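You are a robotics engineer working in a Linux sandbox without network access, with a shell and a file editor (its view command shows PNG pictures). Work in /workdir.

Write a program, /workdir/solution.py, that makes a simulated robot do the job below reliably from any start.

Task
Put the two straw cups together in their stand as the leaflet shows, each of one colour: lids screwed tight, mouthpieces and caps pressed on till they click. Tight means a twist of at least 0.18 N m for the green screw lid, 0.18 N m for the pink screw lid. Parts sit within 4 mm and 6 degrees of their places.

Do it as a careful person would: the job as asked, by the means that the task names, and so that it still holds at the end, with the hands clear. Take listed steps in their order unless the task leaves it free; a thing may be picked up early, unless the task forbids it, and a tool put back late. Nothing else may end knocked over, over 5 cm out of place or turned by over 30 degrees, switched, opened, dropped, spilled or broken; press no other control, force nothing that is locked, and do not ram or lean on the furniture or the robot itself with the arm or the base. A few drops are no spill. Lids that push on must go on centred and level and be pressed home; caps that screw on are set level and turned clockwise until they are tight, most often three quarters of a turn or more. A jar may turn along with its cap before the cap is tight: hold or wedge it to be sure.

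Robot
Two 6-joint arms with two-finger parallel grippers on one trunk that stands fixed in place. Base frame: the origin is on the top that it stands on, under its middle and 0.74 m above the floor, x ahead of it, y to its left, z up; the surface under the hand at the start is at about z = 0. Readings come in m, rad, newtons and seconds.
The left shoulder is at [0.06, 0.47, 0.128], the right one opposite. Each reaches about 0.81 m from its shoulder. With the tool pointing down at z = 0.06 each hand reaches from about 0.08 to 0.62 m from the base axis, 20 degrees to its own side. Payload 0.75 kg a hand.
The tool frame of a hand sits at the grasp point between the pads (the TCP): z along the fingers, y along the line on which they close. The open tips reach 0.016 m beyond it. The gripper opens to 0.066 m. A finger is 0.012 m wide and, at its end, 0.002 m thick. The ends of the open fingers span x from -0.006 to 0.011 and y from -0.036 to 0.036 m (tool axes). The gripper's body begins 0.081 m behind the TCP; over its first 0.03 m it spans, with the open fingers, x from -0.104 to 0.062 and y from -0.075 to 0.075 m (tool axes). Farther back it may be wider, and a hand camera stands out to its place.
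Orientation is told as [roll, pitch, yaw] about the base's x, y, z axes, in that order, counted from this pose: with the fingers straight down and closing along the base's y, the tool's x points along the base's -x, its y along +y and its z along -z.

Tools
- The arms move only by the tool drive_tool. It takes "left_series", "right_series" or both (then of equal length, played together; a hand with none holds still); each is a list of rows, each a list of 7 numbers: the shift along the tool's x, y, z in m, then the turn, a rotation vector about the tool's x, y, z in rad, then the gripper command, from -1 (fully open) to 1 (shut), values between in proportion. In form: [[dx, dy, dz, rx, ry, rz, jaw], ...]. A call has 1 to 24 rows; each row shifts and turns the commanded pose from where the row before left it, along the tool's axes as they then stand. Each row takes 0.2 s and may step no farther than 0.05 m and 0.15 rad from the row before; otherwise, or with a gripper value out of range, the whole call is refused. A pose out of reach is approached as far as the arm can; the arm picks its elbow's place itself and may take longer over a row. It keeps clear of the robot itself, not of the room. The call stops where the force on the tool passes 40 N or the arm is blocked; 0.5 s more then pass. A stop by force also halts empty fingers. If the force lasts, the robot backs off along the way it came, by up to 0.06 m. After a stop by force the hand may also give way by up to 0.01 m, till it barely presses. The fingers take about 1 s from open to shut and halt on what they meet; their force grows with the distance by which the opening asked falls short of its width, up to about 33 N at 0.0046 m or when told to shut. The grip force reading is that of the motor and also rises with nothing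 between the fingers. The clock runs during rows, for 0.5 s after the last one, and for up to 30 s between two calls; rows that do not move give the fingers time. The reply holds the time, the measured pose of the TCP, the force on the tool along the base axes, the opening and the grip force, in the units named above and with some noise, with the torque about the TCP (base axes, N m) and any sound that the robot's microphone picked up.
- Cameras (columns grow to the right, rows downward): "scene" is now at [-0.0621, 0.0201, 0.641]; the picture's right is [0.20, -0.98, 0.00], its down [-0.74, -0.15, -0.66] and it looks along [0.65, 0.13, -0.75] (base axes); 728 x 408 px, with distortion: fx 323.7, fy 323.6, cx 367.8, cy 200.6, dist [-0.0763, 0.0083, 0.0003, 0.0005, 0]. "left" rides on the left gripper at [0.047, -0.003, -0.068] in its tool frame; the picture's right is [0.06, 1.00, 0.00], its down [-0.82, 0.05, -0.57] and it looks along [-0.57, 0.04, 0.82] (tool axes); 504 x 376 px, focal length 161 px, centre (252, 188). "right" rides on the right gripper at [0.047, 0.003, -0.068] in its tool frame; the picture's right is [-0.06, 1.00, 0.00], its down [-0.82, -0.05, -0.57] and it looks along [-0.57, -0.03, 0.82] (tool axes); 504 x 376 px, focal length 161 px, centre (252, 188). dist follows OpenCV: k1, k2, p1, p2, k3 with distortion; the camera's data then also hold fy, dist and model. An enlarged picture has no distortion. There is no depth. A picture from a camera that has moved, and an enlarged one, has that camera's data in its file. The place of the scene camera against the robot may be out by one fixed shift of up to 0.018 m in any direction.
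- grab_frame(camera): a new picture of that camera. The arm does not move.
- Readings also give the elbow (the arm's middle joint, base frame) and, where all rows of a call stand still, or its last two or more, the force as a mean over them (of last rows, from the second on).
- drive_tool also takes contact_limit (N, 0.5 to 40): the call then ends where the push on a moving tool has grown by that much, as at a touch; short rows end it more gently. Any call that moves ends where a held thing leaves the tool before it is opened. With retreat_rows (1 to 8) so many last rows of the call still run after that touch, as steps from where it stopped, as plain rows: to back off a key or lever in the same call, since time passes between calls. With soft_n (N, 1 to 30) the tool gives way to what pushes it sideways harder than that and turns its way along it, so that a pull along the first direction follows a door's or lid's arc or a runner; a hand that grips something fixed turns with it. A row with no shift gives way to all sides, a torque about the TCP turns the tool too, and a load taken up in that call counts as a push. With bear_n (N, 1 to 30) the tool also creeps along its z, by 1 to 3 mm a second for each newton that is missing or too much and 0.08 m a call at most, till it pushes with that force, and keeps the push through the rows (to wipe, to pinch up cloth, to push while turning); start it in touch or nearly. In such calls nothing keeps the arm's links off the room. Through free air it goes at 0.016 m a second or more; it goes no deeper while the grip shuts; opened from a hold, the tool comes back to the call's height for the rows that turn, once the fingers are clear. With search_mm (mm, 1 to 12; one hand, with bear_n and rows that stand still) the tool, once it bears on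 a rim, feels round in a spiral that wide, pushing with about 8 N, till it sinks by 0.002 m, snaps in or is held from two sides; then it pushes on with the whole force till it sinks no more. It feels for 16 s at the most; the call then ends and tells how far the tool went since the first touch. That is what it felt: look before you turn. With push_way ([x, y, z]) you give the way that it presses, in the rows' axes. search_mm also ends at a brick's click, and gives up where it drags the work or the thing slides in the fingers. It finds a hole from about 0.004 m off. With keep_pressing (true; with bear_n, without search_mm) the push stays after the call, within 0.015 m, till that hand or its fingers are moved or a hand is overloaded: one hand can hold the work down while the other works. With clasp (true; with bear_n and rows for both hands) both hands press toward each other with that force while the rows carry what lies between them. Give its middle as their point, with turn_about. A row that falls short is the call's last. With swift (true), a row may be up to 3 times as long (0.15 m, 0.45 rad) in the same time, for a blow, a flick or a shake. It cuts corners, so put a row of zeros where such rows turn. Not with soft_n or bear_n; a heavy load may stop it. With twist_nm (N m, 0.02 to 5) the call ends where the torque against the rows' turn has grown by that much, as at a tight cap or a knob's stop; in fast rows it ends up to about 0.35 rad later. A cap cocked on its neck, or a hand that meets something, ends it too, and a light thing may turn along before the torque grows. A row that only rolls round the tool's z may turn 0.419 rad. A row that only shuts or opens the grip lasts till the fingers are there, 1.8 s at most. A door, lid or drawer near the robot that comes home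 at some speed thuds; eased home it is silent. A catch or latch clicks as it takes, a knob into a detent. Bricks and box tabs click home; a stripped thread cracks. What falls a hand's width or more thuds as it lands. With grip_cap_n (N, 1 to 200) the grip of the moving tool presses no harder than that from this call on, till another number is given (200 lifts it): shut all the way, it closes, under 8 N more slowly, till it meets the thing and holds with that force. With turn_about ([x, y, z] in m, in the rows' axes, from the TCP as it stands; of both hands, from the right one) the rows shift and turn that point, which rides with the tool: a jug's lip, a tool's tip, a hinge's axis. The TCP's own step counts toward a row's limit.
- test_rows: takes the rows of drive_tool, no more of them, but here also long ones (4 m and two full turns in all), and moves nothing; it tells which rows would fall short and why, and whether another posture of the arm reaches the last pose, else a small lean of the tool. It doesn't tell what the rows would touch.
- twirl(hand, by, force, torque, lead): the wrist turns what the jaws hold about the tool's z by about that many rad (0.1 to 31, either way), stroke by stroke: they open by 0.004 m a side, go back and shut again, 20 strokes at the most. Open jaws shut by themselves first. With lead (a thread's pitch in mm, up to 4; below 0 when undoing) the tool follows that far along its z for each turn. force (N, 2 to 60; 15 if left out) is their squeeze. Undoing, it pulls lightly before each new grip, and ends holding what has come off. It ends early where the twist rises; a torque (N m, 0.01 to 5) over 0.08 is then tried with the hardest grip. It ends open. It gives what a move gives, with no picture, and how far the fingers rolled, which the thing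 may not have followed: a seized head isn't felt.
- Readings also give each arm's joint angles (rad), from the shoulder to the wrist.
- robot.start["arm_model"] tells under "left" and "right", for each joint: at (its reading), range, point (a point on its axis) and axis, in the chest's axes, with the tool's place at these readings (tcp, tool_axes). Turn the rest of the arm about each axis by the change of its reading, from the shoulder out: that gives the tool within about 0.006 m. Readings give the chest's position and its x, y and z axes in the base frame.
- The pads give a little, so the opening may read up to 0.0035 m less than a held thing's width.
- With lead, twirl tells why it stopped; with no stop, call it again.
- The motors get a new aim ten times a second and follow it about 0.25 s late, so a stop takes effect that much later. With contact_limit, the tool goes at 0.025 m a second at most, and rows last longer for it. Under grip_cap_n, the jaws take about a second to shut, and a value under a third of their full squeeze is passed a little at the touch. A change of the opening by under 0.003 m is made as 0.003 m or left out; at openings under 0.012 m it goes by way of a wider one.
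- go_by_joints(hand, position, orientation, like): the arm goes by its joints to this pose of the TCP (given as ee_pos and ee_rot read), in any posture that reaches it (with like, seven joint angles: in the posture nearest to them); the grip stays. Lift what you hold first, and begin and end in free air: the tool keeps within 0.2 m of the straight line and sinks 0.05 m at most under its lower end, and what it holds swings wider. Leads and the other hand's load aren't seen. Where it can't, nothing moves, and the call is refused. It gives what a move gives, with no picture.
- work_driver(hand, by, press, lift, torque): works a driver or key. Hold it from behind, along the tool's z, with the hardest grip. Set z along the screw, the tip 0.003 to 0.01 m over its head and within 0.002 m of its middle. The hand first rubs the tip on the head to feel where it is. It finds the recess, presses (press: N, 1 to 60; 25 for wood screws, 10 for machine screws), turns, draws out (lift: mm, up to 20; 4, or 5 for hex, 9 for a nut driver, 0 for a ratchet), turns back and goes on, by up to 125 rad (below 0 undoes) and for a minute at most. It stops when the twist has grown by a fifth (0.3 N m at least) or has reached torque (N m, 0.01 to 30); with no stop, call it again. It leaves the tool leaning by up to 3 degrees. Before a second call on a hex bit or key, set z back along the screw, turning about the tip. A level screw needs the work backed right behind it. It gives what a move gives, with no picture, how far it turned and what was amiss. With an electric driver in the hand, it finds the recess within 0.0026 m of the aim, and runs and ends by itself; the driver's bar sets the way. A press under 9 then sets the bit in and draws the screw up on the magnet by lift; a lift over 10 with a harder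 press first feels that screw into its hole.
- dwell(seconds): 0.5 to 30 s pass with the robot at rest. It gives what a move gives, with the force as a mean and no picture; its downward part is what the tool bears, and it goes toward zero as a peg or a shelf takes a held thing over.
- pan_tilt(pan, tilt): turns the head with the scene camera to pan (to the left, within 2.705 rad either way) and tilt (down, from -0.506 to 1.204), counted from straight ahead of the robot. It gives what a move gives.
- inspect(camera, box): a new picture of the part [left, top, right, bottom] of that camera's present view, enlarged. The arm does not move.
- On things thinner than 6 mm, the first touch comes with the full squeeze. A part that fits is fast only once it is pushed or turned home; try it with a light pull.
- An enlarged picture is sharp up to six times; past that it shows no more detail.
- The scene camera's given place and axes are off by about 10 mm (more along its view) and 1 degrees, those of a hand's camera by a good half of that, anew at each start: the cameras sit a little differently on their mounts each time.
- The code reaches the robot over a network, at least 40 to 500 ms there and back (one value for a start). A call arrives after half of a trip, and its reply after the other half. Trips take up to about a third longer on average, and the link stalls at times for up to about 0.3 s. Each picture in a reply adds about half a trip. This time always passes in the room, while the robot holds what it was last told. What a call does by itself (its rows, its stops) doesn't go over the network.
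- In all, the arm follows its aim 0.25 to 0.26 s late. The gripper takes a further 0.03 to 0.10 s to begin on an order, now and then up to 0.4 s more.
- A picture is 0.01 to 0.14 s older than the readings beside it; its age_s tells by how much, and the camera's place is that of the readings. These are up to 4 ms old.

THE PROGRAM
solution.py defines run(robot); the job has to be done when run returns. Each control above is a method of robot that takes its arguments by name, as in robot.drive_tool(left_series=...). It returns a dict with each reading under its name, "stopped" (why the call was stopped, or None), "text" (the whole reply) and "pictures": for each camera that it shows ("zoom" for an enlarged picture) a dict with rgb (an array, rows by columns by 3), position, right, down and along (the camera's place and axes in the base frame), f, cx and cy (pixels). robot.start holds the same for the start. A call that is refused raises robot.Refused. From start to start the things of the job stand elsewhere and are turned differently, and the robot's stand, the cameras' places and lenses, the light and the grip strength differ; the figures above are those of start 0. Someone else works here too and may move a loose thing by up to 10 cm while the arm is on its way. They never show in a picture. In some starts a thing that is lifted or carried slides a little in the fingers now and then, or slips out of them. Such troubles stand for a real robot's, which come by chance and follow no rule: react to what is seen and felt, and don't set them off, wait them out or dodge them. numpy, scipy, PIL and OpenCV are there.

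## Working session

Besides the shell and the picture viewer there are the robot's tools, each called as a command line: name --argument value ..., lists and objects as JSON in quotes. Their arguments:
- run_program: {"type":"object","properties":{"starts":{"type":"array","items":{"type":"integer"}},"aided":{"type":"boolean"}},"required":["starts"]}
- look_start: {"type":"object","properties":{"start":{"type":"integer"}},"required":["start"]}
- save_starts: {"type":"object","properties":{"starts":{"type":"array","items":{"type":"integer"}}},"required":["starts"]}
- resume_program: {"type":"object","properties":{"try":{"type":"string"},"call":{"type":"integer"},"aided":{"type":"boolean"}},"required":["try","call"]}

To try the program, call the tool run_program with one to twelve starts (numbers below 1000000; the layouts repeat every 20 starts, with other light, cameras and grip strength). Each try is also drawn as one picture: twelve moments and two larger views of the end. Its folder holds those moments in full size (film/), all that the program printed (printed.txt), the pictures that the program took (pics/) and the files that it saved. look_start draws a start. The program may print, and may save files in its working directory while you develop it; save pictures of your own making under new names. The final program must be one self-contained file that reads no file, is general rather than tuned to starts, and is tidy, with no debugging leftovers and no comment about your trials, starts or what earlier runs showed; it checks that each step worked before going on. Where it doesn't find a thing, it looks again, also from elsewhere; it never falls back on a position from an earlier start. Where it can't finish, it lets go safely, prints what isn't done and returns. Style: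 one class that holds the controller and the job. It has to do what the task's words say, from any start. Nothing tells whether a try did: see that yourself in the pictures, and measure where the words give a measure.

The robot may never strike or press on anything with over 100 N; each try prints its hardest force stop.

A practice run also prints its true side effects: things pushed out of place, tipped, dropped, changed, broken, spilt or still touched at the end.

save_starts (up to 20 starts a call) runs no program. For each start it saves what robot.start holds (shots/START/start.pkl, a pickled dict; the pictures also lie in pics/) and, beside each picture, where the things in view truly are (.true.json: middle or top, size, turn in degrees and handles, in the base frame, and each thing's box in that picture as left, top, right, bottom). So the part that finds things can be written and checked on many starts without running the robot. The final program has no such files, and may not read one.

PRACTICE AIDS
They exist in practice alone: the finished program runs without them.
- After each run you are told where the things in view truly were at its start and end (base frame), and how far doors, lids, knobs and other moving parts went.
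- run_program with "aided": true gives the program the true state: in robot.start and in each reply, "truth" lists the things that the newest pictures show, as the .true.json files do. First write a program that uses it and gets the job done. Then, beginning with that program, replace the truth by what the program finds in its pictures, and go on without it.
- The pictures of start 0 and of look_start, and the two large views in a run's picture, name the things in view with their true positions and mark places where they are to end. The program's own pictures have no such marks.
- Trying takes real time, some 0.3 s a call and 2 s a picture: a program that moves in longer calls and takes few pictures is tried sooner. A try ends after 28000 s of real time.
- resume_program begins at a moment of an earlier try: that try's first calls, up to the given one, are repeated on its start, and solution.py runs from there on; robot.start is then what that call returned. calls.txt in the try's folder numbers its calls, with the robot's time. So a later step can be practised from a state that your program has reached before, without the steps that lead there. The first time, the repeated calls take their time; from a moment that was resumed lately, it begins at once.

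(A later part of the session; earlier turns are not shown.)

```bash
cd /workdir && cat src/a_geom.py src/b_parts.py
```

```text
"""Assembles the green and the pink straw cup in their stand.

The parts are found by fitting their shapes to the edges in the cameras' pictures. The same
fit tells where each hand truly is and how a part sits in its fingers, so every grasp and every
insertion is aimed by sight, and every step is checked before the next one begins.
"""
from functools import cache
from itertools import chain
from types import SimpleNamespace as Record

import cv2
import numpy as np
from scipy.spatial import ConvexHull

MM = 1e-3
DEG = np.pi / 180
EX, EY, EZ = np.eye(3)


# ---------------------------------------------------------------------------- poses

def rot(vector):
    return cv2.Rodrigues(np.asarray(vector, float).reshape(3, 1))[0]


def rotvec(R):
    """Rotation vector of a matrix, exact for small angles too."""
    skew = np.array([R[2, 1] - R[1, 2], R[0, 2] - R[2, 0], R[1, 0] - R[0, 1]]) / 2
    sine, cosine = np.linalg.norm(skew), (np.trace(R[:3, :3]) - 1) / 2
    if sine > 1e-4:
        return skew * np.arctan2(sine, cosine) / sine
    return skew if cosine > 0 else cv2.Rodrigues(np.ascontiguousarray(R[:3, :3]))[0].ravel()


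def about(axis, angles):
    """Rotation matrices about one axis, for any array of angles."""
    angles, cross = np.asarray(angles, float)[..., None, None], np.cross(np.eye(3), axis)
    return np.eye(3) + np.sin(angles) * cross + (1 - np.cos(angles)) * (cross @ cross)


def pose(R=np.eye(3), p=(0, 0, 0)):
    T = np.zeros(np.broadcast_shapes(np.shape(R)[:-2], np.shape(p)[:-1]) + (4, 4))
    T[..., :3, :3], T[..., :3, 3], T[..., 3, 3] = R, p, 1
    return T


def inverse(T):
    return pose(T[:3, :3].T, -T[:3, :3].T @ T[:3, 3])


def apply(T, points):
    return np.asarray(points) @ T[:3, :3].T + T[:3, 3]


def apply_each(Ts, points):
    return points @ Ts[:, :3, :3].swapaxes(1, 2) + Ts[:, None, :3, 3]


def nudged(T, shift=(0, 0, 0), turn=(0, 0, 0)):
    """T shifted and turned about its own origin, along the base axes."""
    return pose(rot(turn) @ T[:3, :3], T[:3, 3] + shift)


def difference(A, B):
    """The shift and the turn that nudge B into A."""
    return np.r_[A[:3, 3] - B[:3, 3], rotvec(A[:3, :3] @ B[:3, :3].T)]


def norm(v):
    return np.sqrt(np.sum(np.square(v), axis=-1))


def unit(v):
    return v / np.maximum(norm(v), 1e-12)[..., None]


def swing(a, b):
    """The smallest rotation that turns direction a into b."""
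    axis = np.cross(a, b)
    if norm(axis) < 1e-9:
        axis = np.cross(a, EX if abs(a[0]) < 0.9 else EY) * 1e-10
    return rot(unit(axis) * np.arctan2(norm(axis), np.dot(a, b)))


def tilt_of(T):
    return np.arccos(np.clip(T[2, 2], -1, 1))


def wrapped(angle, period=2 * np.pi):
    return (angle + period / 2) % period - period / 2


# ---------------------------------------------------------------------------- shapes

def lathe(profile, frame=None):
    """A solid of revolution; the profile lists (radius, height) in mm, anticlockwise."""
    return Record(profile=np.array(profile, float) * MM, frame=pose() if frame is None else frame)


def rod(a, b, radius):
    a, b = np.array(a, float), np.array(b, float)
    length = norm(b - a)
    return lathe([(0, 0), (radius, 0), (radius, length), (0, length)],
                 pose(swing(EZ, unit(b - a)), a * MM))


def block(corners):
    """The convex solid around the corners (mm), with its faces and its edges."""
    corners = np.array(corners, float) * MM
    hull = ConvexHull(corners)
    edges = [np.r_[corners[np.delete(face, k)].ravel(), hull.equations[i, :3], hull.equations[j, :3]]
             for i, face in enumerate(hull.simplices) for k, j in enumerate(hull.neighbors[i])
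             if i < j and hull.equations[i, :3] @ hull.equations[j, :3] < 0.99]
    return Record(corners=corners, planes=np.unique(hull.equations.round(8), axis=0),
                  edges=np.array(edges))


def box(xs, ys, zs):
    return block([(x, y, z) for x in xs for y in ys for z in zs])


def shape(*solids):
    """Joins solids to the tables that the renderer and the collision test work on."""
    lathes = [s for s in solids if hasattr(s, "profile")]
    blocks = [s for s in solids if hasattr(s, "planes")]
    cones, circles, pieces = [], [], [b.corners for b in blocks]
    bounds = [(pose(p=(p.min(0) + p.max(0)) / 2), np.ptp(p, axis=0) / 2) for p in pieces]
    skin = list(pieces)
    spokes = about(EZ, np.arange(20) * np.pi / 10)[:, :, 0]
    for solid in lathes:
        place = np.r_[solid.frame[:3, 3], solid.frame[:3, 2]]
        start, end = solid.profile, np.roll(solid.profile, -1, axis=0)
        normals = unit((end - start)[:, ::-1] * (1, -1))
        see_through = start[:, 0].min() > 0.7 * start[:, 0].max()
        if see_through:
            cuts = apply(solid.frame, spokes[:, None] * start[:, :1] + EZ * start[:, 1:])
            pieces += list(np.concatenate([cuts, np.roll(cuts, 1, axis=0)], 1))
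        for a, b, before, normal in zip(start, end, np.roll(normals, 1, axis=0), normals):
            if a[0] > 0 or b[0] > 0:
                cones.append(np.r_[place, a, b + (0, 1e-5 * (a[1] == b[1])), normal])
            if a[0] > 0:
                circles.append(np.r_[place, solid.frame[:3, 0], a, before, normal])
            if normal[0] > 0:
                hoops = [apply(solid.frame, spokes * r + EZ * z)
                         for r, z in np.linspace(a, b, 2 + int(norm(b - a) / 0.015))]
                pieces += [] if see_through else [np.vstack([hoops[0], hoops[-1]])]
                skin.append(np.vstack(hoops)[::1 if a[0] > 0.015 else 5])
                bounds.append((solid.frame @ pose(p=EZ * (a[1] + b[1]) / 2),
                               (max(a[0], b[0]), np.inf, (b[1] - a[1]) / 2)))
    points = np.vstack(pieces)
    centre = (points.min(0) + points.max(0)) / 2
    return Record(blocks=blocks, cones=np.reshape(cones, (-1, 12)), circles=np.reshape(circles, (-1, 15)),
                  points=points, splits=np.cumsum([len(p) for p in pieces])[:-1], skin=np.vstack(skin),
                  frames=np.array([T for T, _ in bounds]), halves=np.array([h for _, h in bounds]),
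                  centre=centre, radius=norm(points - centre).max() * 1.02)


def thing(name, form, T, colour=None, carrier=None):
    return Record(name=name, shape=form, pose=T, colour=colour, carrier=carrier)


def without(things, *left_out):
    return [item for item in things if not any(item is other for other in left_out)]


def middle_of(item):
    return apply(item.pose, item.shape.centre)


def clearance(points, radii, things, limit=0.03):
    """How far each ball keeps from the things, up to limit; hollow things count as solid."""
    frames = np.concatenate([item.pose @ item.shape.frames for item in things])
    halves = np.concatenate([item.shape.halves for item in things])
    flat = np.ascontiguousarray(points.reshape(-1, 3).T, np.float32)
    radii = np.broadcast_to(radii, points.shape[:-1]).ravel()
    result = np.full(len(radii), limit)
    if not len(radii):
        return result.reshape(points.shape[:-1])
    low, high = flat - radii.astype(np.float32), flat + radii.astype(np.float32)
    lowest, highest = low.min(1), high.max(1)
    for T, half in zip(frames, halves):
        is_round = np.isinf(half[1])
        extent = np.abs(T[:3, :3]) @ (half[[0, 0, 2]] if is_round else half) + limit
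        start, end = np.float32(T[:3, 3] - extent), np.float32(T[:3, 3] + extent)
        if np.any(start > highest) or np.any(end < lowest):
            continue
        near = np.flatnonzero(np.all((high > start[:, None]) & (low < end[:, None]), 0))
        local = np.abs((flat[:, near].T - T[:3, 3]) @ T[:3, :3])
        if is_round:
            local[:, 0] = np.hypot(local[:, 0], local[:, 1])
        local -= half
        distance = norm(np.maximum(local, 0)) + np.minimum(local.max(1), 0)
        result[near] = np.minimum(result[near], distance - radii[near])
    return result.reshape(points.shape[:-1])


# ---------------------------------------------------------------------------- the kit, in mm

def handle_ring():
    solids = [lathe([(26.7, 0), (32.5, 0), (32.5, 6), (26.7, 6)])]
    bend = [(31, 3), (47.5, 3), (53.2, 0.2), (55.8, -7.1), (56.8, -25.9), (46.7, -37.5)]
    for side in (1, -1):
        path = np.array([(side * x, 0, z) for x, z in bend], float)
        solids += [rod(a, b + unit(b - a) * 0.8, 3.5) for a, b in zip(path, path[1:])]
    return shape(*solids)


COLOURS = ("green", "pink")
CUP, RING, STRAW, LID, MOUTHPIECE, CAP = KINDS = (
    "cup", "handle ring", "valve straw", "screw lid", "mouthpiece", "dust cap")
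SHAPES = {
    CUP: shape(lathe([(0, 0), (24.6, 0), (26.5, 2), (30, 72), (26, 72), (26, 92), (23.6, 92), (23.6, 3),
                      (0, 3)])),
    RING: handle_ring(),
    STRAW: shape(lathe([(2.5, 0), (3.5, 0), (3.5, 77), (22.9, 77), (22.9, 79.6), (25.2, 79.6), (25.2, 81.7),
                        (4.95, 81.7), (4.95, 113), (4.6, 114), (2.7, 114)])),
    LID: shape(lathe([(27, 0), (29.8, 0), (29.8, 18.8), (18.9, 18.8), (18.9, 26.8), (6.5, 26.8), (6.5, 16.3),
                      (27, 16.3)])),
    MOUTHPIECE: shape(lathe([(6.4, 0), (8.5, 0), (8.5, 17.8), (4.8, 24.1), (4.1, 38), (2.6, 38), (2.6, 16),
                             (6.4, 16)])),
    CAP: shape(lathe([(20.6, 0), (22, 0), (22.3, 40.1), (19.9, 49.5), (13.2, 56), (0, 56), (0, 54),
                      (20.6, 42)])),
}
RESTING_TILTS = {CUP: (0, 87, 180), RING: (0, 53, 180), STRAW: (0, 75, 123), LID: (0, 90, 180),
                 MOUTHPIECE: (0, 90), CAP: (0, 90, 180)}


def joint(mate, mouth, height, entry, rise, play, squeeze):
    """How a part goes on its mate, in mm.

    mouth is the height on the mate at which they meet and height that of the seated part. entry and
    rise tell how far above its seat the part begins to fit closely and is wholly clear. play is the
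    error that the fit forgives, squeeze the grip's force in newtons.
    """
    return Record(mate=mate, mouth=mouth * MM, height=height * MM, entry=entry * MM, rise=rise * MM,
                  play=play * MM, squeeze=squeeze)


JOINTS = {
    CUP: joint("socket", 20, 0, 20, 45, 0.8, 14),
    RING: joint(CUP, 92, 72, 20, 75, 0.35, 22),
    STRAW: joint(CUP, 92, 12.4, 3, 98, 0.5, 16),
    LID: joint(CUP, 92, 81, 30, 52, 0.45, 20),
    MOUTHPIECE: joint(STRAW, 114, 98, 16, 36, 0.5, 18),
    CAP: joint(LID, 26.8, 18.8, 8, 75, 0.5, 14),
}

BOARD = shape(box((-135, 135), (-359.5, 359.5), (0, 9)))
PLATE = shape(box((-45.4, 45.4), (-114, 114), (11.3, 19)))
SOCKET = shape(lathe([(28.2, 0), (34, 0), (34, 20), (30.2, 20), (28.2, 18)]))
RING_POST = shape(lathe([(0, 9), (31, 9), (31, 55), (24.5, 55), (24.5, 58), (0, 58)]))
STRAW_POST = shape(lathe([(5.5, 9), (16.9, 9), (16.9, 87), (5.5, 87)]))
PIN = shape(rod((0, 0, 9), (0, 0, 16.3), 3.9))
LEAFLET = shape(box((0, 2), (-210, 210), (0, 297)))
PRINT = shape(box((0, 2), (-210, 210), (45, 297)))
TABLE = shape(box((-2000, 2000), (-2000, 2000), (-500, 0)))
WALL = shape(box((0, 500), (-2000, 2000), (0, 2000)))
MAST = shape(rod((0, 0, 0), (0, 0, 15), 54), box((-38, 38), (-38, 38), (0, 55)), rod((0, 0, 0), (-90, 0, 450), 24))


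def fixtures_on(board, colours):
    """The board with its posts and the stand; colours names the left and the right socket's."""
    def fixed(name, form, colour, *place):
        return thing(name, form, board.pose @ pose(p=np.array(place) * MM), colour, board)

    things = [fixed("board", BOARD, "wood", 0, 0, 0), fixed("plate", PLATE, "white", 0, 0, 0)]
    for side, colour in zip((1, -1), colours):
        things += [fixed("socket", SOCKET, colour, 0, 68 * side, 19),
                   fixed("ring post", RING_POST, "wood", 78, 285.3 * side, 0),
                   fixed("straw post", STRAW_POST, "wood", 85, 175.1 * side, 0),
                   fixed("pin", PIN, "wood", -100, 65 * side, 0)]
    return things
```

```bash
cd /workdir && cat src/c_vision.py
```

```text
# ---------------------------------------------------------------------------- vision

def camera_pose(picture):
    u, _, vt = np.linalg.svd(np.c_[picture["right"], picture["down"], picture["along"]])
    return pose(u @ vt, picture["position"])


def colour_maps(image):
    """How green and how pink each pixel is, from 0 to 1; wood and greys are neither."""
    logs = cv2.log(image + 10)
    red, blue = logs[..., 0] - logs[..., 1], logs[..., 2] - logs[..., 1]
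    magenta = 0.85 * red + 0.52 * blue
    green = np.minimum(-magenta - 0.12, 1.5 * (-red - 0.02)) / 0.16
    pink = np.minimum(magenta - 0.12, blue + 0.30) / 0.12
    return np.clip(np.dstack([green, pink]), 0, 1)


def view_of(picture, body, mount=None):
    """A picture whose camera sits at mount on body, a record with a pose."""
    image = cv2.GaussianBlur(picture["rgb"].astype(np.float32), (0, 0), 0.8)
    return Record(layers=np.dstack([np.sqrt(image + 4), colour_maps(image)]), f=picture["f"],
                  centre=np.array([picture["cx"], picture["cy"]]) - 0.5,
                  size=np.array(image.shape[1::-1]), body=body,
                  mount=pose() if mount is None else mount)


def eye_of(view):
    return view.body.pose @ view.mount


def project(view, points):
    """Pixels and depths of points."""
    local = apply(inverse(eye_of(view)), points)
    depth = local[..., 2:]
    return view.centre + view.f * local[..., :2] / np.maximum(depth, 5 * MM), depth[..., 0]


def rays(view, pixels):
    flat = (np.asarray(pixels, float) - view.centre) / view.f
    return unit(np.concatenate([flat, np.ones_like(flat[..., :1])], -1)) @ eye_of(view)[:3, :3].T


def on_level(view, pixels, height):
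    """Where the rays through the pixels meet a level plane."""
    eye, ray = eye_of(view)[:3, 3], rays(view, pixels)
    return eye + ray * ((height - eye[2]) / np.minimum(ray[..., 2:], -1e-3))


def hit_cones(cones, eye, ray):
    axis, (r0, z0, r1, z1) = cones[:, 3:6], cones[:, 6:10].T
    start = eye - cones[:, :3]
    height = np.sum(start * axis, 1)
    start = start - height[:, None] * axis
    slope = (r1 - r0) / (z1 - z0)
    radius = r0 + slope * (height - z0)
    climb = ray @ axis.T
    a = 1 - climb ** 2 * (1 + slope ** 2) + 1e-15
    b = ray @ start.T - climb * (slope * radius)
    square = b * b - a * (np.sum(start ** 2, 1) - radius ** 2)
    t = (-b - np.sqrt(np.abs(square)) * np.sign(z1 - z0)) / a
    share = (height - z0 + t * climb) / (z1 - z0)
    t[(square < 0) | (np.abs(share - 0.5) > 0.5) | (t < 0)] = np.inf
    k = t.argmin(1)
    t = t[np.arange(len(ray)), k]
    point = eye + ray * np.minimum(t, 9)[:, None] - cones[k, :3]
    outward = unit(point - np.sum(point * axis[k], 1)[:, None] * axis[k])
    return t, outward * cones[k, 10:11] + axis[k] * cones[k, 11:12]


def hit_block(planes, eye, ray):
    rate = ray @ planes[:, :3].T + 1e-15
    t = -(planes[:, :3] @ eye + planes[:, 3]) / rate
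    entry = np.where(rate < 0, t, -np.inf)
    first = entry.max(1)
    met = (first < np.where(rate > 0, t, np.inf).min(1)) & (first > 0)
    return np.where(met, first, np.inf), planes[entry.argmax(1), :3]


def cast(things, eye, ray):
    """Distance, index of the thing (-1 for none) and surface normal where each ray first hits."""
    distance, index, normal = np.full(len(ray), np.inf), np.full(len(ray), -1), np.zeros_like(ray)
    for i, item in enumerate(things):
        form, R = item.shape, item.pose[:3, :3]
        middle = apply(item.pose, form.centre) - eye
        beyond = middle @ middle - form.radius ** 2
        near = np.flatnonzero(ray @ middle > (np.sqrt(beyond) if beyond > 0 else -9))
        if not len(near):
            continue
        local = (eye - item.pose[:3, 3]) @ R, ray[near] @ R
        hits = [hit_block(b.planes, *local) for b in form.blocks]
        if len(form.cones):
            hits.append(hit_cones(form.cones, *local))
        for t, facing in hits:
            closer = t < distance[near]
            k = near[closer]
            distance[k], index[k], normal[k] = t[closer], i, facing[closer] @ R.T
    return distance, index, normal


def spread(counts):
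    """Item numbers and evenly spaced shares for so many samples of each item."""
    counts = np.asarray(counts, int)
    item = np.repeat(np.arange(len(counts)), counts)
    return item, (np.arange(len(item)) - (np.cumsum(counts) - counts)[item] + 0.5) / counts[item]


def contour(item, view, spacing):
    """Rows of point, tangent, outward direction and silhouette flag along a thing's edges."""
    form, eye = item.shape, apply(inverse(item.pose), eye_of(view)[:3, 3])
    step = max(spacing * norm(form.centre - eye) / view.f, 0.8 * MM)
    rows = []

    def creases(points, tangents, first, second):
        sight = eye - points
        front = np.sum(first * sight, 1) > 0, np.sum(second * sight, 1) > 0
        outline = front[0] != front[1]
        keep = outline | front[0] & (np.sum(first * second, 1) < 0.8)
        rows.append(np.c_[points, tangents, unit(first + second), outline][keep])

    if len(form.cones):
        k, share = spread(np.clip(2 * np.pi * form.circles[:, 9] / step, 6, 90))
        c, angle = form.circles[k], 2 * np.pi * share[:, None]
        axis = c[:, 3:6]
        out = c[:, 6:9] * np.cos(angle) + np.cross(axis, c[:, 6:9]) * np.sin(angle)
        creases(c[:, :3] + out * c[:, 9:10] + axis * c[:, 10:11], np.cross(axis, out),
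                out * c[:, 11:12] + axis * c[:, 12:13], out * c[:, 13:14] + axis * c[:, 14:15])
        k, share = spread(np.minimum(norm(form.cones[:, 8:10] - form.cones[:, 6:8]) / step + 0.5, 30))
        c = form.cones[k]
        axis, offset = c[:, 3:6], eye - c[:, :3]
        height = np.sum(offset * axis, 1)
        offset = offset - height[:, None] * axis
        cosine = (c[:, 10] * c[:, 6] + c[:, 11] * (c[:, 7] - height)) / (c[:, 10] * norm(offset) + 1e-12)
        keep, cosine = (np.abs(cosine) < 1) & (c[:, 10] > 0), np.clip(cosine, -1, 1)[:, None]
        run = c[:, 8:10] - c[:, 6:8]
        at = c[:, 6:8] + run * share[:, None]
        for side in (1, -1):
            out = unit(offset) * cosine + np.cross(axis, unit(offset)) * side * np.sqrt(1 - cosine ** 2)
            rows.append(np.c_[c[:, :3] + out * at[:, :1] + axis * at[:, 1:],
                              unit(out * run[:, :1] + axis * run[:, 1:]),
                              out * c[:, 10:11] + axis * c[:, 11:12], keep][keep])
    for solid in form.blocks:
        k, share = spread(np.clip(norm(solid.edges[:, 3:6] - solid.edges[:, :3]) / step, 1, 60))
        e = solid.edges[k]
        creases(e[:, :3] + (e[:, 3:6] - e[:, :3]) * share[:, None], unit(e[:, 3:6] - e[:, :3]),
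                e[:, 6:9], e[:, 9:12])
    rows = np.vstack(rows)
    R = item.pose[:3, :3]
    return np.c_[apply(item.pose, rows[:, :3]), rows[:, 3:6] @ R.T, rows[:, 6:9] @ R.T, rows[:, 9]]


def expected_edges(view, matched, others, spacing):
    """The points on the matched things where the picture should show an edge."""
    rows = np.vstack([np.c_[c, np.full(len(c), i)]
                      for i, c in enumerate(contour(item, view, spacing) for item in matched)])
    pixel, depth = project(view, rows[:, :3])
    inside = (depth > 0.02) & np.all((pixel > 4) & (pixel < view.size - 5), 1)
    rows, pixel = rows[inside], pixel[inside]
    everything, eye = matched + others, eye_of(view)[:3, 3]
    sight = rows[:, :3] + rows[:, 6:9] * 0.05 * MM - eye
    visible = cast(everything, eye, unit(sight))[0] > norm(sight) - 1.5 * MM
    rows, pixel = rows[visible], pixel[visible]
    across = unit(project(view, rows[:, :3] + rows[:, 3:6] * 1e-4)[0] - pixel)[:, ::-1] * (1, -1)
    outward = project(view, rows[:, :3] + rows[:, 6:9] * 1e-4)[0] - pixel
    across *= np.where(np.sum(across * outward, 1) < 0, -1, 1)[:, None]
    beside = pixel + across * np.array([-2.2, -0.4, 0.4, 2.5])[:, None, None]
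    _, index, normal = cast(everything, eye, rays(view, beside.reshape(-1, 2)))
    index, normal = index.reshape(4, -1), normal.reshape(4, -1, 3)
    palette = list(COLOURS) + ["wood", "white", "black", None]
    codes = np.array([palette.index(t.colour) for t in everything] + [len(palette)])
    owner = rows[:, 10].astype(int)
    own = codes[index] == codes[owner]
    clear = np.all(codes[index] != palette.index(None), 0)
    border = own[0] & own[1] & ~own[2] & ~own[3] & (rows[:, 9] > 0)
    alike = np.sum(normal[:-1] * normal[1:], -1) > 0.8
    shading = own.all(0) & alike[0] & alike[2] & ~alike[1]
    keep = clear & (border | shading)
    hue = np.where(border & (codes[owner] < len(COLOURS)), codes[owner], -1)
    return Record(point=rows[keep, :3], pixel=pixel[keep], across=across[keep], owner=owner[keep],
                  hue=hue[keep], border=border[keep])


def sample(layers, pixels):
    pixels = pixels.astype(np.float32)
    return cv2.remap(layers, pixels[..., 0], pixels[..., 1], cv2.INTER_LINEAR,
                     borderMode=cv2.BORDER_REPLICATE)


def seen_edges(view, edges, reach):
    """Up to three offsets across each expected edge at which the picture has one (inf for none)."""
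    if not len(edges.pixel):
        return np.zeros((0, 3))
    steps = np.arange(-reach - 3, reach + 4)
    line = edges.pixel[:, None] + edges.across[:, None] * steps[:, None]
    along = edges.across[:, None, ::-1] * (1.5, -1.5)
    strip = sum(sample(view.layers, line + k * along) for k in (-1, 0, 1)) / 3
    coloured = edges.hue[:, None] >= 0
    change = strip[:, 3:-1, :3] - strip[:, 1:-3, :3]
    slope = np.hypot(norm(change), 3 * coloured * (change @ (0.85, -1.37, 0.52)))
    tint = strip[np.arange(len(strip)), :, 3 + np.maximum(edges.hue, 0)]
    drop = (tint[:, :-4] - tint[:, 4:])[:, 1:-1]
    before, here, after = slope[:, :-2], slope[:, 1:-1], slope[:, 2:]
    peak = (here >= before) & (here > after) & np.where(coloured, drop > 0.2, here > 0.3)
    strength = np.where(peak, np.where(coloured, drop * here, here), 0)
    offset = steps[3:-3] + (before - after) / (2 * (before - 2 * here + after) - 1e-9)
    best = np.argsort(-strength, 1)[:, :3]
    strength = np.take_along_axis(strength, best, 1)
    return np.where(strength > 0.3 * strength[:, :1], np.take_along_axis(offset, best, 1), np.inf)


def edge_rates(view, edges, matched, bodies):
    """How far each edge moves across itself, in pixels, as the bodies shift and turn."""
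    eye = eye_of(view)
    local = apply(inverse(eye), edges.point)
    slant = -np.sum(edges.across * local[:, :2], 1) / local[:, 2]
    push = np.c_[edges.across, slant] @ eye[:3, :3].T * (view.f / local[:, 2:])
    columns = [np.zeros((len(push), 0))]
    for body in bodies:
        rides = np.array([item is body or item.carrier is body for item in matched], float)
        sign = rides[edges.owner] - (view.body is body)
        columns.append(np.c_[push, np.cross(edges.point - body.pose[:3, 3], push)] * sign[:, None])
    return np.hstack(columns), norm(push)


def nearest(offsets, expected):
    return offsets[np.arange(len(offsets)), np.abs(offsets - expected[:, None]).argmin(1)]


def stiffness(shift, turn):
    """Information matrix for a pose known to so many mm and degrees along the base axes."""
    return np.diag(1 / np.r_[np.broadcast_to(shift, 3) * MM, np.broadcast_to(turn, 3) * DEG] ** 2)


def fit(sights, free, reaches=(10, 5, 3), spacing=7):
    """Moves the free bodies till the matched things' edges lie on those of the pictures.

    sights lists (view, matched things, other things); free lists (body, prior information).
    Each matched thing gets a match record that tells how much of its outline and its inner edges
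    was found. Returns the covariance of the free poses.
    """
    bodies, size = [body for body, _ in free], 6 * len(free)
    prior, total = np.zeros((size, size)), np.zeros(size)
    for i, (_, information) in enumerate(free):
        prior[6 * i:6 * i + 6, 6 * i:6 * i + 6] = information
    things = list({id(t): t for _, matched, others in sights for t in matched + others}.values())
    for reach in reaches:
        parts = []
        for view, matched, others in sights:
            edges = expected_edges(view, matched, others, spacing)
            rates, scale = edge_rates(view, edges, matched, bodies)
            crowd = np.maximum(np.bincount(edges.owner, minlength=1)[edges.owner] / 40, 1)
            parts.append((rates, seen_edges(view, edges, reach), np.hypot(0.4, scale * 0.1 * MM),
                          np.where(edges.hue >= 0, 1, 0.5) / crowd, edges.border,
                          np.array([id(t) for t in matched])[edges.owner]))
        rates, offsets, noise, trust, border, owner = (np.concatenate(p) for p in zip(*parts))
        step = np.zeros(size)
        for width in np.geomspace(reach / 2, max(reach / 6, 1), 6):
            target = np.clip(nearest(offsets, rates @ step), -1e3, 1e3)
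            miss = (target - rates @ step) / np.maximum(width, 2 * noise)
            weighted = rates.T * (trust / (1 + miss ** 2) ** 2 / np.maximum(noise, width / 3) ** 2)
            information = prior + weighted @ rates
            step = np.linalg.solve(information, weighted @ target - prior @ total)
        total += step
        moves = {id(body): nudged(body.pose, *step[6 * i:6 * i + 6].reshape(2, 3)) @ inverse(body.pose)
                 for i, body in enumerate(bodies)}
        for body in bodies:
            body.pose = moves[id(body)] @ body.pose
        for item in things:
            if id(item.carrier) in moves:
                item.pose = moves[id(item.carrier)] @ item.pose
    found = np.abs(nearest(offsets, rates @ step) - rates @ step) < 3.2 * noise
    for item in (t for _, matched, _ in sights for t in matched):
        outer, inner = (owner == id(item)) & border, (owner == id(item)) & ~border
        item.match = Record(outline=found[outer].sum() / max(outer.sum(), 1), outer=outer.sum(),
                            detail=found[inner].sum() / max(inner.sum(), 1), inner=inner.sum(),
                            share=found[outer | inner].sum() / max((outer | inner).sum(), 1),
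                            count=found[outer | inner].sum())
    return np.linalg.inv(information)


def best_shift(view, matched, others, reach):
    """The shift in pixels that best lays the things' coloured outlines on the picture's."""
    edges = expected_edges(view, matched, others, 6)
    keep = np.flatnonzero(edges.hue >= 0)
    keep = keep[::1 + len(keep) // 300]
    if not len(keep):
        return np.zeros(2)
    steps = np.linspace(-reach, reach, 31)
    shifts = np.stack(np.meshgrid(steps, steps), -1).reshape(-1, 2)
    score = -0.08 * len(keep) * norm(shifts / reach) ** 2
    for hue in np.unique(edges.hue[keep]):
        k = keep[edges.hue[keep] == hue]
        tint = cv2.GaussianBlur(view.layers[..., 3 + hue], (0, 0), reach / 18)
        for side in (1, -1):
            spots = edges.pixel[k] - side * edges.across[k] * reach / 14
            score += side * sample(tint, spots[:, None] + shifts).sum(0)
    return shifts[score.argmax()]
```

```bash
cd /workdir && cat src/d_find.py src/e_arm.py
```

```text
# ---------------------------------------------------------------------------- finding things

def mosaic(pictures, f=780.0):
    """Joins enlarged pictures from one camera pose to one large picture."""
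    centres = [np.array([p["cx"], p["cy"]]) for p in pictures]
    low = np.min([-c / p["f"] for c, p in zip(centres, pictures)], 0)
    high = np.max([(p["rgb"].shape[1::-1] - c) / p["f"] for c, p in zip(centres, pictures)], 0)
    size, centre = tuple(((high - low) * f / 2).astype(int) * 2), -low * f
    total = np.zeros(size[::-1] + (4,), np.float32)
    for own_centre, picture in zip(centres, pictures):
        scale = f / picture["f"]
        ramps = [np.minimum(np.arange(n), np.arange(n)[::-1]).clip(0, 20) for n in picture["rgb"].shape[:2]]
        weight = np.outer(*ramps).astype(np.float32)[..., None]
        total += cv2.warpAffine(np.dstack([picture["rgb"] * weight, weight]),
                                np.c_[np.eye(2) * scale, centre - 0.5 - scale * (own_centre - 0.5)], size)
    return dict(pictures[0], rgb=total[..., :3] / (total[..., 3:] + 1e-6), f=f, cx=centre[0], cy=centre[1])


def find_stand(view):
    """The rough pose of the board under the stand, and the colours of the left and right socket."""
    cell = 3 * MM
    xs, ys = np.arange(0.1, 0.6, cell), np.arange(-0.45, 0.45, cell)
    spots = np.stack(np.broadcast_arrays(xs[:, None], ys, 0.03), -1)
    above = sample(view.layers, project(view, spots)[0])
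    tint, light = above[..., 3:].max(-1), np.log(above[..., :3].min(-1))
    grid = np.stack(np.mgrid[-25:26, -48:49, 0:1], -1)[:, :, 0] * cell
    options = []
    for yaw in np.arange(-20, 21, 4) * DEG:
        x, y, _ = np.moveaxis(np.abs(grid @ about(EZ, yaw)), -1, 0) / MM
        radius = np.hypot(x, y - 68)
        socket = np.abs(radius - 31) < 4
        plate, around = (x < 36) & (y < 110) & (np.abs(radius - 31) > 12), (x > 58) | (y > 122)
        score = sum(cv2.filter2D(layer, -1, np.float32(plus / plus.sum() - minus / minus.sum()))
                    for layer, plus, minus in ((tint, socket, plate), (light, plate, around)))
        i, j = np.unravel_index(score.argmax(), score.shape)
        options.append((score[i, j], yaw, i, j))
    score, yaw, i, j = max(options)
    if score < 0.4:
        return None, None
    green = above[max(i - 14, 0):i + 15, :, 3] - above[max(i - 14, 0):i + 15, :, 4]
    green_left = green[:, j:j + 36].sum() > green[:, max(j - 36, 0):j].sum()
    return pose(about(EZ, yaw), (xs[i], ys[j], 0)), COLOURS[::1 if green_left else -1]


def find_leaflet(view, board):
    """The pose of the bright sheet that leans back behind the board."""
    border = np.array([(0, y, 0, 0, 0, 1) for y in np.linspace(-0.2, 0.2, 30)]
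                      + [(0, 0.21 * side, z, 0, -side, 0) for side in (1, -1) for z in np.linspace(0, 0.15, 20)])
    x, y, yaw = np.mgrid[0.12:0.26:0.003, -0.09:0.09:0.003, -0.1:0.11:0.025].reshape(3, -1)
    poses = board.pose @ pose(about(EZ, yaw) @ about(EY, 28 * DEG), np.c_[x, y, 0 * x])
    light = np.log(view.layers[..., :3].sum(-1))
    inside, outside = (sample(light, project(view, apply_each(poses, border[:, :3] + border[:, 3:] * step))[0])
                       for step in (3 * MM, -3 * MM))
    return poses[np.clip(inside - outside, -0.1, 0.1).sum(1).argmax()]


def silhouette(view, form, T, margin=0):
    """The pixels that a shape covers at half the picture's size: a mask and its top left corner."""
    pixels, depth = project(view, apply(T, form.points))
    pixels = np.clip((pixels - 0.5) / 2, -300, view.size / 2 + 300)
    corner = np.floor(pixels.min(0)).astype(int) - margin - 1
    size = np.ceil(pixels.max(0)).astype(int) + margin + 2 - corner
    mask = np.zeros(size[::-1] * 2, np.uint8)
    if depth.max() > 0.02:
        for piece in np.split(np.int32(((pixels - corner) * 2 + 0.5) * 16), form.splits):
            cv2.fillConvexPoly(mask, cv2.convexHull(piece), 255, shift=4)
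    return cv2.resize(mask, tuple(size), interpolation=cv2.INTER_AREA) / np.float32(255), corner


def window(image, corner, size):
    """A part of an image, with zeros where it lies outside."""
    return cv2.warpAffine(image, np.c_[np.eye(2), -np.asarray(corner)], tuple(map(int, size)),
                          flags=cv2.INTER_NEAREST)


def covered(view, things):
    size = view.size // 2
    total = np.zeros(size[::-1], np.float32)
    for item in things:
        mask, corner = silhouette(view, item.shape, item.pose)
        total = np.maximum(total, window(mask, -corner, size))
    return total


def evidence(view, colour, known):
    """For each pixel: 1 if it has the colour, -1 if not, 0 where a thing could be hidden."""
    tints = cv2.resize(view.layers[..., 3:], tuple(view.size // 2), interpolation=cv2.INTER_AREA)
    own, other = tints[..., COLOURS.index(colour)], tints[..., 1 - COLOURS.index(colour)]
    grow = np.ones((3, 3), np.uint8)
    alike = cv2.dilate(covered(view, [item for item in known if item.colour == colour]), grow)
    screens = covered(view, [item for item in known if item.colour is None or "post" in item.name])
    return (own - (1 - own) * (1 - cv2.dilate(np.maximum(other, screens), grow))) * (1 - alike)


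def resting_poses(kind):
    """The ways in which a part can lie on a level top, with its middle over the origin."""
    form, poses = SHAPES[kind], []
    for tilt in RESTING_TILTS[kind]:
        count = (36 if kind == STRAW else 24) if tilt % 180 else 12 if kind == RING else 1
        for yaw in np.arange(count) * (10 if kind == STRAW else 15) * DEG:
            R = about(EZ, yaw) @ about(EX, tilt * DEG)
            poses.append(pose(R, np.r_[-(R @ form.centre)[:2], -(form.points @ R[2]).min()]))
    return poses


def alike_poses(a, b, shift=0.015, turn=35 * DEG):
    crossed = a.kind == RING and abs(a.pose[:3, 0] @ b.pose[:3, 0]) < np.cos(turn)
    return (norm(middle_of(a) - middle_of(b)) < shift and a.pose[:3, 2] @ b.pose[:3, 2] > np.cos(turn)
            and not crossed)


def placed(part, T):
    return Record(**{**vars(part), "pose": T, "carrier": None})


def set_down(view, item, supports):
    """Slides a thing along the line of sight till it rests on the supports; False if it can't."""
    slides = np.arange(-30, 24)[:, None] * 1.5 * MM * unit(middle_of(item) - eye_of(view)[:3, 3])
    gaps = clearance(apply(item.pose, item.shape.skin) + slides[:, None], 0, supports).min(1)
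    best = np.argmin(np.abs(gaps) + 0.1 * norm(slides))
    item.pose = nudged(item.pose, slides[best])
    return abs(gaps[best]) < 5 * MM


def guesses(view, parts, weights, ignored):
    """Poses at which the parts' silhouettes cover the patches of their colour."""
    seen = np.uint8(weights > 0.3)
    count, labels, boxes, _ = cv2.connectedComponentsWithStats(cv2.dilate(seen & ~ignored, np.ones((5, 5))))
    areas, tint = np.bincount(labels[seen > 0], minlength=count), np.maximum(weights, 0)
    found = []
    for part in parts:
        form, options, attitudes = part.shape, [], resting_poses(part.kind)
        for area, (left, top, width, height, _) in zip(areas[1:], boxes[1:]):
            spot, local = np.array([2 * left + width, 2 * top + height]), []
            for T in attitudes if area > 25 else []:
                level = apply(T, form.centre)[2] + 5 * MM
                middle = on_level(view, spot, level)
                scale = view.f / project(view, middle)[1] / 2
                if norm(middle[:2]) > 0.95 or area < 0.05 * (form.radius * scale) ** 2:
                    break
                mask, corner = silhouette(view, form, nudged(T, middle - apply(T, form.centre)), 3)
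                size = np.array(mask.shape[::-1])
                start = np.array([left, top]) - size * 3 // 4
                span = np.array([width, height]) + size * 3 // 2
                band = cv2.dilate(mask, np.ones((7, 7))) - mask
                score = (cv2.matchTemplate(window(weights, start, span), mask, cv2.TM_CCORR)
                         - cv2.matchTemplate(window(tint, start, span), band, cv2.TM_CCORR))
                _, best, _, at = cv2.minMaxLoc(score)
                middle = on_level(view, spot + 2 * (start + at - corner), level)
                local.append((best, best / mask.sum(), placed(part, nudged(T, middle - apply(T, form.centre)))))
            kept = []
            for _, quality, guess in sorted(local, key=lambda option: -option[0]):
                if quality > 0.15 and len(kept) < 5 and not any(alike_poses(guess, other) for other in kept):
                    kept.append(guess)
                    options.append((quality - 0.04 * len(kept), guess))
        found += [guess for _, guess in sorted(options, key=lambda option: -option[0])[:12]]
    return found


def near_in(view, item, things):
    """The things that may touch or cover the item in the picture."""
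    eye = eye_of(view)[:3, 3]
    sight = np.array([middle_of(t) for t in [item] + things]) - eye
    spread_of = np.arcsin(np.minimum([t.shape.radius for t in [item] + things] / norm(sight), 1))
    apart = np.arccos(np.clip(unit(sight) @ unit(sight[0]), -1, 1))
    return [t for t, close in zip(things, (apart < spread_of + spread_of[0] + 0.03)[1:]) if close]


def judge(view, item, weights):
    """Notes how well the picture bears out a fitted thing."""
    item.mask, item.corner = silhouette(view, item.shape, item.pose)
    votes, match = window(weights, item.corner, item.mask.shape[::-1]) * item.mask, item.match
    item.area = max(item.mask.sum(), 1)
    item.seen, item.missed = votes.clip(0).sum() / item.area, -votes.clip(None, 0).sum() / item.area
    item.claim = votes.clip(0)
    item.worth = ((item.seen - 1.5 * item.missed) * item.area
                  + 8 * (match.outline - 0.5) * match.outer + 8 * (match.detail - 0.4) * match.inner)
    item.sure = (item.seen > 0.55 and item.missed < 0.1 and match.outline > 0.78 and match.count > 15
                 and (match.detail - 0.5) * match.inner > -3)


def locate(view, parts, known, supports, leaflet):
    """Placed copies of parts of one colour that together explain the picture best."""
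    weights = evidence(view, parts[0].colour, known)
    printed = covered(view, [thing("print", PRINT, leaflet.pose)]) > 0
    options = {part.name: [] for part in parts}
    before = [placed(part, part.pose) for part in parts if part.pose is not None]
    for guess in before + guesses(view, parts, weights, printed):
        sight = (view, [guess], near_in(view, guess, known))
        fit([sight], [(guess, stiffness(6, (5, 5, 12)))], (9, 6, 4), 5)
        if set_down(view, guess, supports) and not behind(leaflet, guess):
            fit([sight], [(guess, stiffness(1.5, (2, 2, 4)))], (4, 3), 5)
            judge(view, guess, weights)
            if guess.seen > 0.2 and guess.missed < 0.3 and guess.worth > 0.15 * guess.area:
                options[guess.name].append(guess)
    options = [[None] + sorted(found, key=lambda g: -g.worth / g.area)[:8] for found in options.values()]
    total = np.zeros([len(found) for found in options], np.float32)
    for i, first in enumerate(options):
        np.moveaxis(total, i, -1)[...] += [0 if a is None else a.worth - 0.1 * a.area for a in first]
        for j, second in enumerate(options[:i]):
            np.moveaxis(total, (i, j), (-2, -1))[...] -= [[conflict(a, b) for b in second] for a in first]
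    return [found[k] for found, k in zip(options, np.unravel_index(total.argmax(), total.shape)) if k]


def behind(leaflet, item):
    x, y, _ = apply(inverse(leaflet.pose), middle_of(item))
    return x > 0 and abs(y) < 0.21


def conflict(a, b):
    """What two guesses lose by claiming the same pixels or the same space."""
    if a is None or b is None or norm(middle_of(a) - middle_of(b)) > 0.25:
        return 0
    shared = np.minimum(a.claim, window(b.claim, a.corner - b.corner, a.claim.shape[::-1])).sum()
    depth = -min(clearance(apply(p.pose, p.shape.skin), 0, [q]).min() for p, q in ((a, b), (b, a))) if shared else 0
    return shared + min(a.area, b.area) * np.clip(depth / (6 * MM) - 0.7, 0, 2)


# ---------------------------------------------------------------------------- the arms

SIDES = {"left": 1, "right": -1}
UPPER_ARM, FOREARM, HAND, ELBOW_OFFSET = 0.30587, 0.3, 0.1997, 0.196
JOINT_LOW = np.array([-2.6, -1.55, 0.47, -2.75, 0.3, -2.85])
JOINT_HIGH = np.array([2.6, 1.12, 2.88, 2.75, 2.08, 2.85])
DEAD_BAND = np.array([2.2, 8.0, 3.8, 2.0, 2.0, 2.0]) * 1e-3
DOWN = np.diag([-1.0, 1.0, -1.0])
WIDEST, TIP, PAD_X = 0.066, 0.0163, 0.0033

FINGER = np.array([(-2.5, -0.5, 17), (9.5, -0.5, 17), (-2.5, 3, 17), (9.5, 3, 17), (-14, -0.5, -55),
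                   (-28, 28, -55), (25, -0.5, -43), (25, 27, -40), (34, -0.5, -55), (34, 28, -55)])
FINGERS = [shape(block(FINGER * (1, side, 1)), box((-24, 30), (0, 30 * side), (-75, -55))) for side in (1, -1)]
PALM_BOXES = [((-20, 20), (-75, 75), (-100, -68)), ((-40, 22), (-35, 35), (-160, -82)),
              ((22, 62), (-10, 10), (-95, -68)), ((-112, -40), (-24, 24), (-145, -95))]
PALM = shape(*(box(*spans) for spans in PALM_BOXES), box((-22, 22), (-32, 32), (-220, -160)))
FOREARM_SHAPE = shape(rod((0, 0, -30), (0, 0, 200), 30), rod((0, 0, 200), (0, 0, 320), 40))
UPPER_ARM_SHAPE = shape(box((-75, 25), (-45, 45), (0, 330)))
ARM_FOOT = shape(rod((0, 0, 0), (0, 0, 14), 110), rod((0, 0, 0), (0, 0, 85), 78), rod((0, 0, 0), (0, 0, 165), 62),
                 box((-240, 0), (-55, 55), (0, 80)))


def links(q):
    """Poses of the upper arm, the forearm and the tool, from the shoulder."""
    waist = about(EZ, q[..., 0])
    upper = waist @ about(EY, q[..., 1] + ELBOW_OFFSET)
    fore = waist @ about(EY, q[..., 1] + q[..., 2]) @ about(EZ, q[..., 3])
    tool = fore @ about(EY, q[..., 4]) @ about(EZ, q[..., 5])
    elbow = upper[..., 2] * UPPER_ARM
    return pose(upper), pose(fore, elbow), pose(tool, elbow + fore[..., 2] * FOREARM + tool[..., 2] * HAND)


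def joints_for(T):
    """Joint angles, elbow up, for tool poses given from the shoulder."""
    wrist = T[..., :3, 3] - T[..., :3, 2] * HAND
    cosine = (norm(wrist) ** 2 - UPPER_ARM ** 2 - FOREARM ** 2) / (2 * UPPER_ARM * FOREARM)
    bend = np.arccos(np.clip(cosine, -1, 1))
    waist = np.arctan2(wrist[..., 1], wrist[..., 0])
    lean = (np.arctan2(norm(wrist[..., :2]), wrist[..., 2])
            - np.arctan2(FOREARM * np.sin(bend), UPPER_ARM + FOREARM * np.cos(bend)))
    M = (about(EZ, waist) @ about(EY, lean + bend)).swapaxes(-1, -2) @ T[..., :3, :3]
    return np.stack([waist, lean - ELBOW_OFFSET, bend + ELBOW_OFFSET, np.arctan2(M[..., 1, 2], M[..., 0, 2]),
                     np.arccos(np.clip(M[..., 2, 2], -1, 1)), np.arctan2(M[..., 2, 1], -M[..., 2, 0])], -1)


def joint_room(q):
    return np.minimum(q - JOINT_LOW, JOINT_HIGH - q).min(-1)


def jacobian(arm, q, point):
    """How a point of the tool shifts and turns with each joint."""
    poses = arm.base @ links(q + np.vstack([np.zeros(6), np.eye(6) * 1e-5]))[2] @ pose(p=point)
    return np.array([difference(T, poses[0]) for T in poses[1:]]).T / 1e-5


def finger_things(arm):
    return [thing("finger", form, arm.pose @ pose(p=EY * side * arm.gap / 2), None, arm)
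            for form, side in zip(FINGERS, (1, -1))]


def arm_things(arm):
    upper, fore, _ = links(arm.q)
    return finger_things(arm) + [thing("palm", PALM, arm.pose, None, arm),
                                 thing("forearm", FOREARM_SHAPE, arm.base @ fore),
                                 thing("upper arm", UPPER_ARM_SHAPE, arm.base @ upper)]


def hand_balls(gap):
    """Rows of x, y, z and radius that fill the hand."""
    balls = []
    for back in (1.3, 4, 7.5, 12, 18, 26, 36, 48, 62):
        radius = 1.1 + 0.21 * back
        low, high = -2 - 0.36 * back + 0.8 * radius, 8.7 + 0.3 * back - 0.8 * radius
        balls += [(x, side * (gap / MM / 2 + radius), TIP / MM - back, radius)
                  for x in np.linspace(low, high, 3) for side in (1, -1)]
    for spans in PALM_BOXES:
        xs, ys, zs = (np.linspace(a + 8, b - 8, 2 + (b - a - 16) // 28) for a, b in spans)
        balls += [(x, y, z, 13) for x in xs for y in ys for z in zs]
    return np.array(balls) * MM


def room_around(arm, q, gap, things, load=None):
    """The least clearance of the hand, the forearm and the load's points in each posture."""
    _, fore, tool = (arm.base @ T for T in links(q))
    balls = hand_balls(gap)
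    if load is not None:
        balls = np.vstack([balls, np.c_[load, np.zeros(len(load))]])
    bone = np.linspace(0.03, FOREARM, 10)[:, None] * EZ
    points = np.concatenate([apply_each(tool, balls[:, :3]), apply_each(fore, bone)], 1)
    room = clearance(points, np.r_[balls[:, 3], np.full(len(bone), 0.042)], things).min(1, initial=1)
    lens = apply_each(np.linalg.inv(fore) @ tool, balls[(balls[:, 0] < -0.09) & (balls[:, 3] > 0), :3])
    lens[..., 2] = np.maximum(lens[..., 2] - FOREARM, 0)
    return np.minimum(room, norm(lens).min(1) - 0.045)


MODEL_SPREAD = np.r_[np.array([10, 10, 5]) * MM, np.array([0.5, 0.5, 0.01]) * DEG, [5 * MM] * 3, [0.6 * DEG] * 3,
                     np.array([0.8, 0.5, 0.5, 2.5, 2.5, 2.5]) * DEG]


def use_model(arm, model):
    """Sets where the shoulder and the camera truly sit and how the joints' readings err."""
    arm.model, arm.offsets = model, model[12:]
    arm.base = arm.stand = nudged(pose(p=arm.shoulder), model[:3], model[3:6])
    arm.mount = nudged(arm.told_mount, model[6:9], model[9:12])


def calibrate(arm, sightings):
    """Fits the arm's model to (joint readings, true camera pose, weights) sightings."""
    def misses(model):
        use_model(arm, model)
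        cameras = arm.base @ links(readings + arm.offsets)[2] @ arm.mount
        return np.array([weights @ difference(seen, T) for (_, seen, weights), T in zip(sightings, cameras)])

    readings, model, trust = np.array([q for q, _, _ in sightings]), arm.model, 1
    for _ in range(4):
        miss = misses(model)
        rates = np.array([((miss - misses(model + step)) * trust).ravel() / 1e-3
                          for step in np.diag(MODEL_SPREAD) * 1e-3])
        model = model + MODEL_SPREAD * np.linalg.solve(rates @ rates.T + np.eye(len(model)),
                                                       rates @ (miss * trust).ravel() - model / MODEL_SPREAD)
        trust = 1 / np.hypot(1, norm(misses(model)) / 4)[:, None]
    return norm(misses(model))
```

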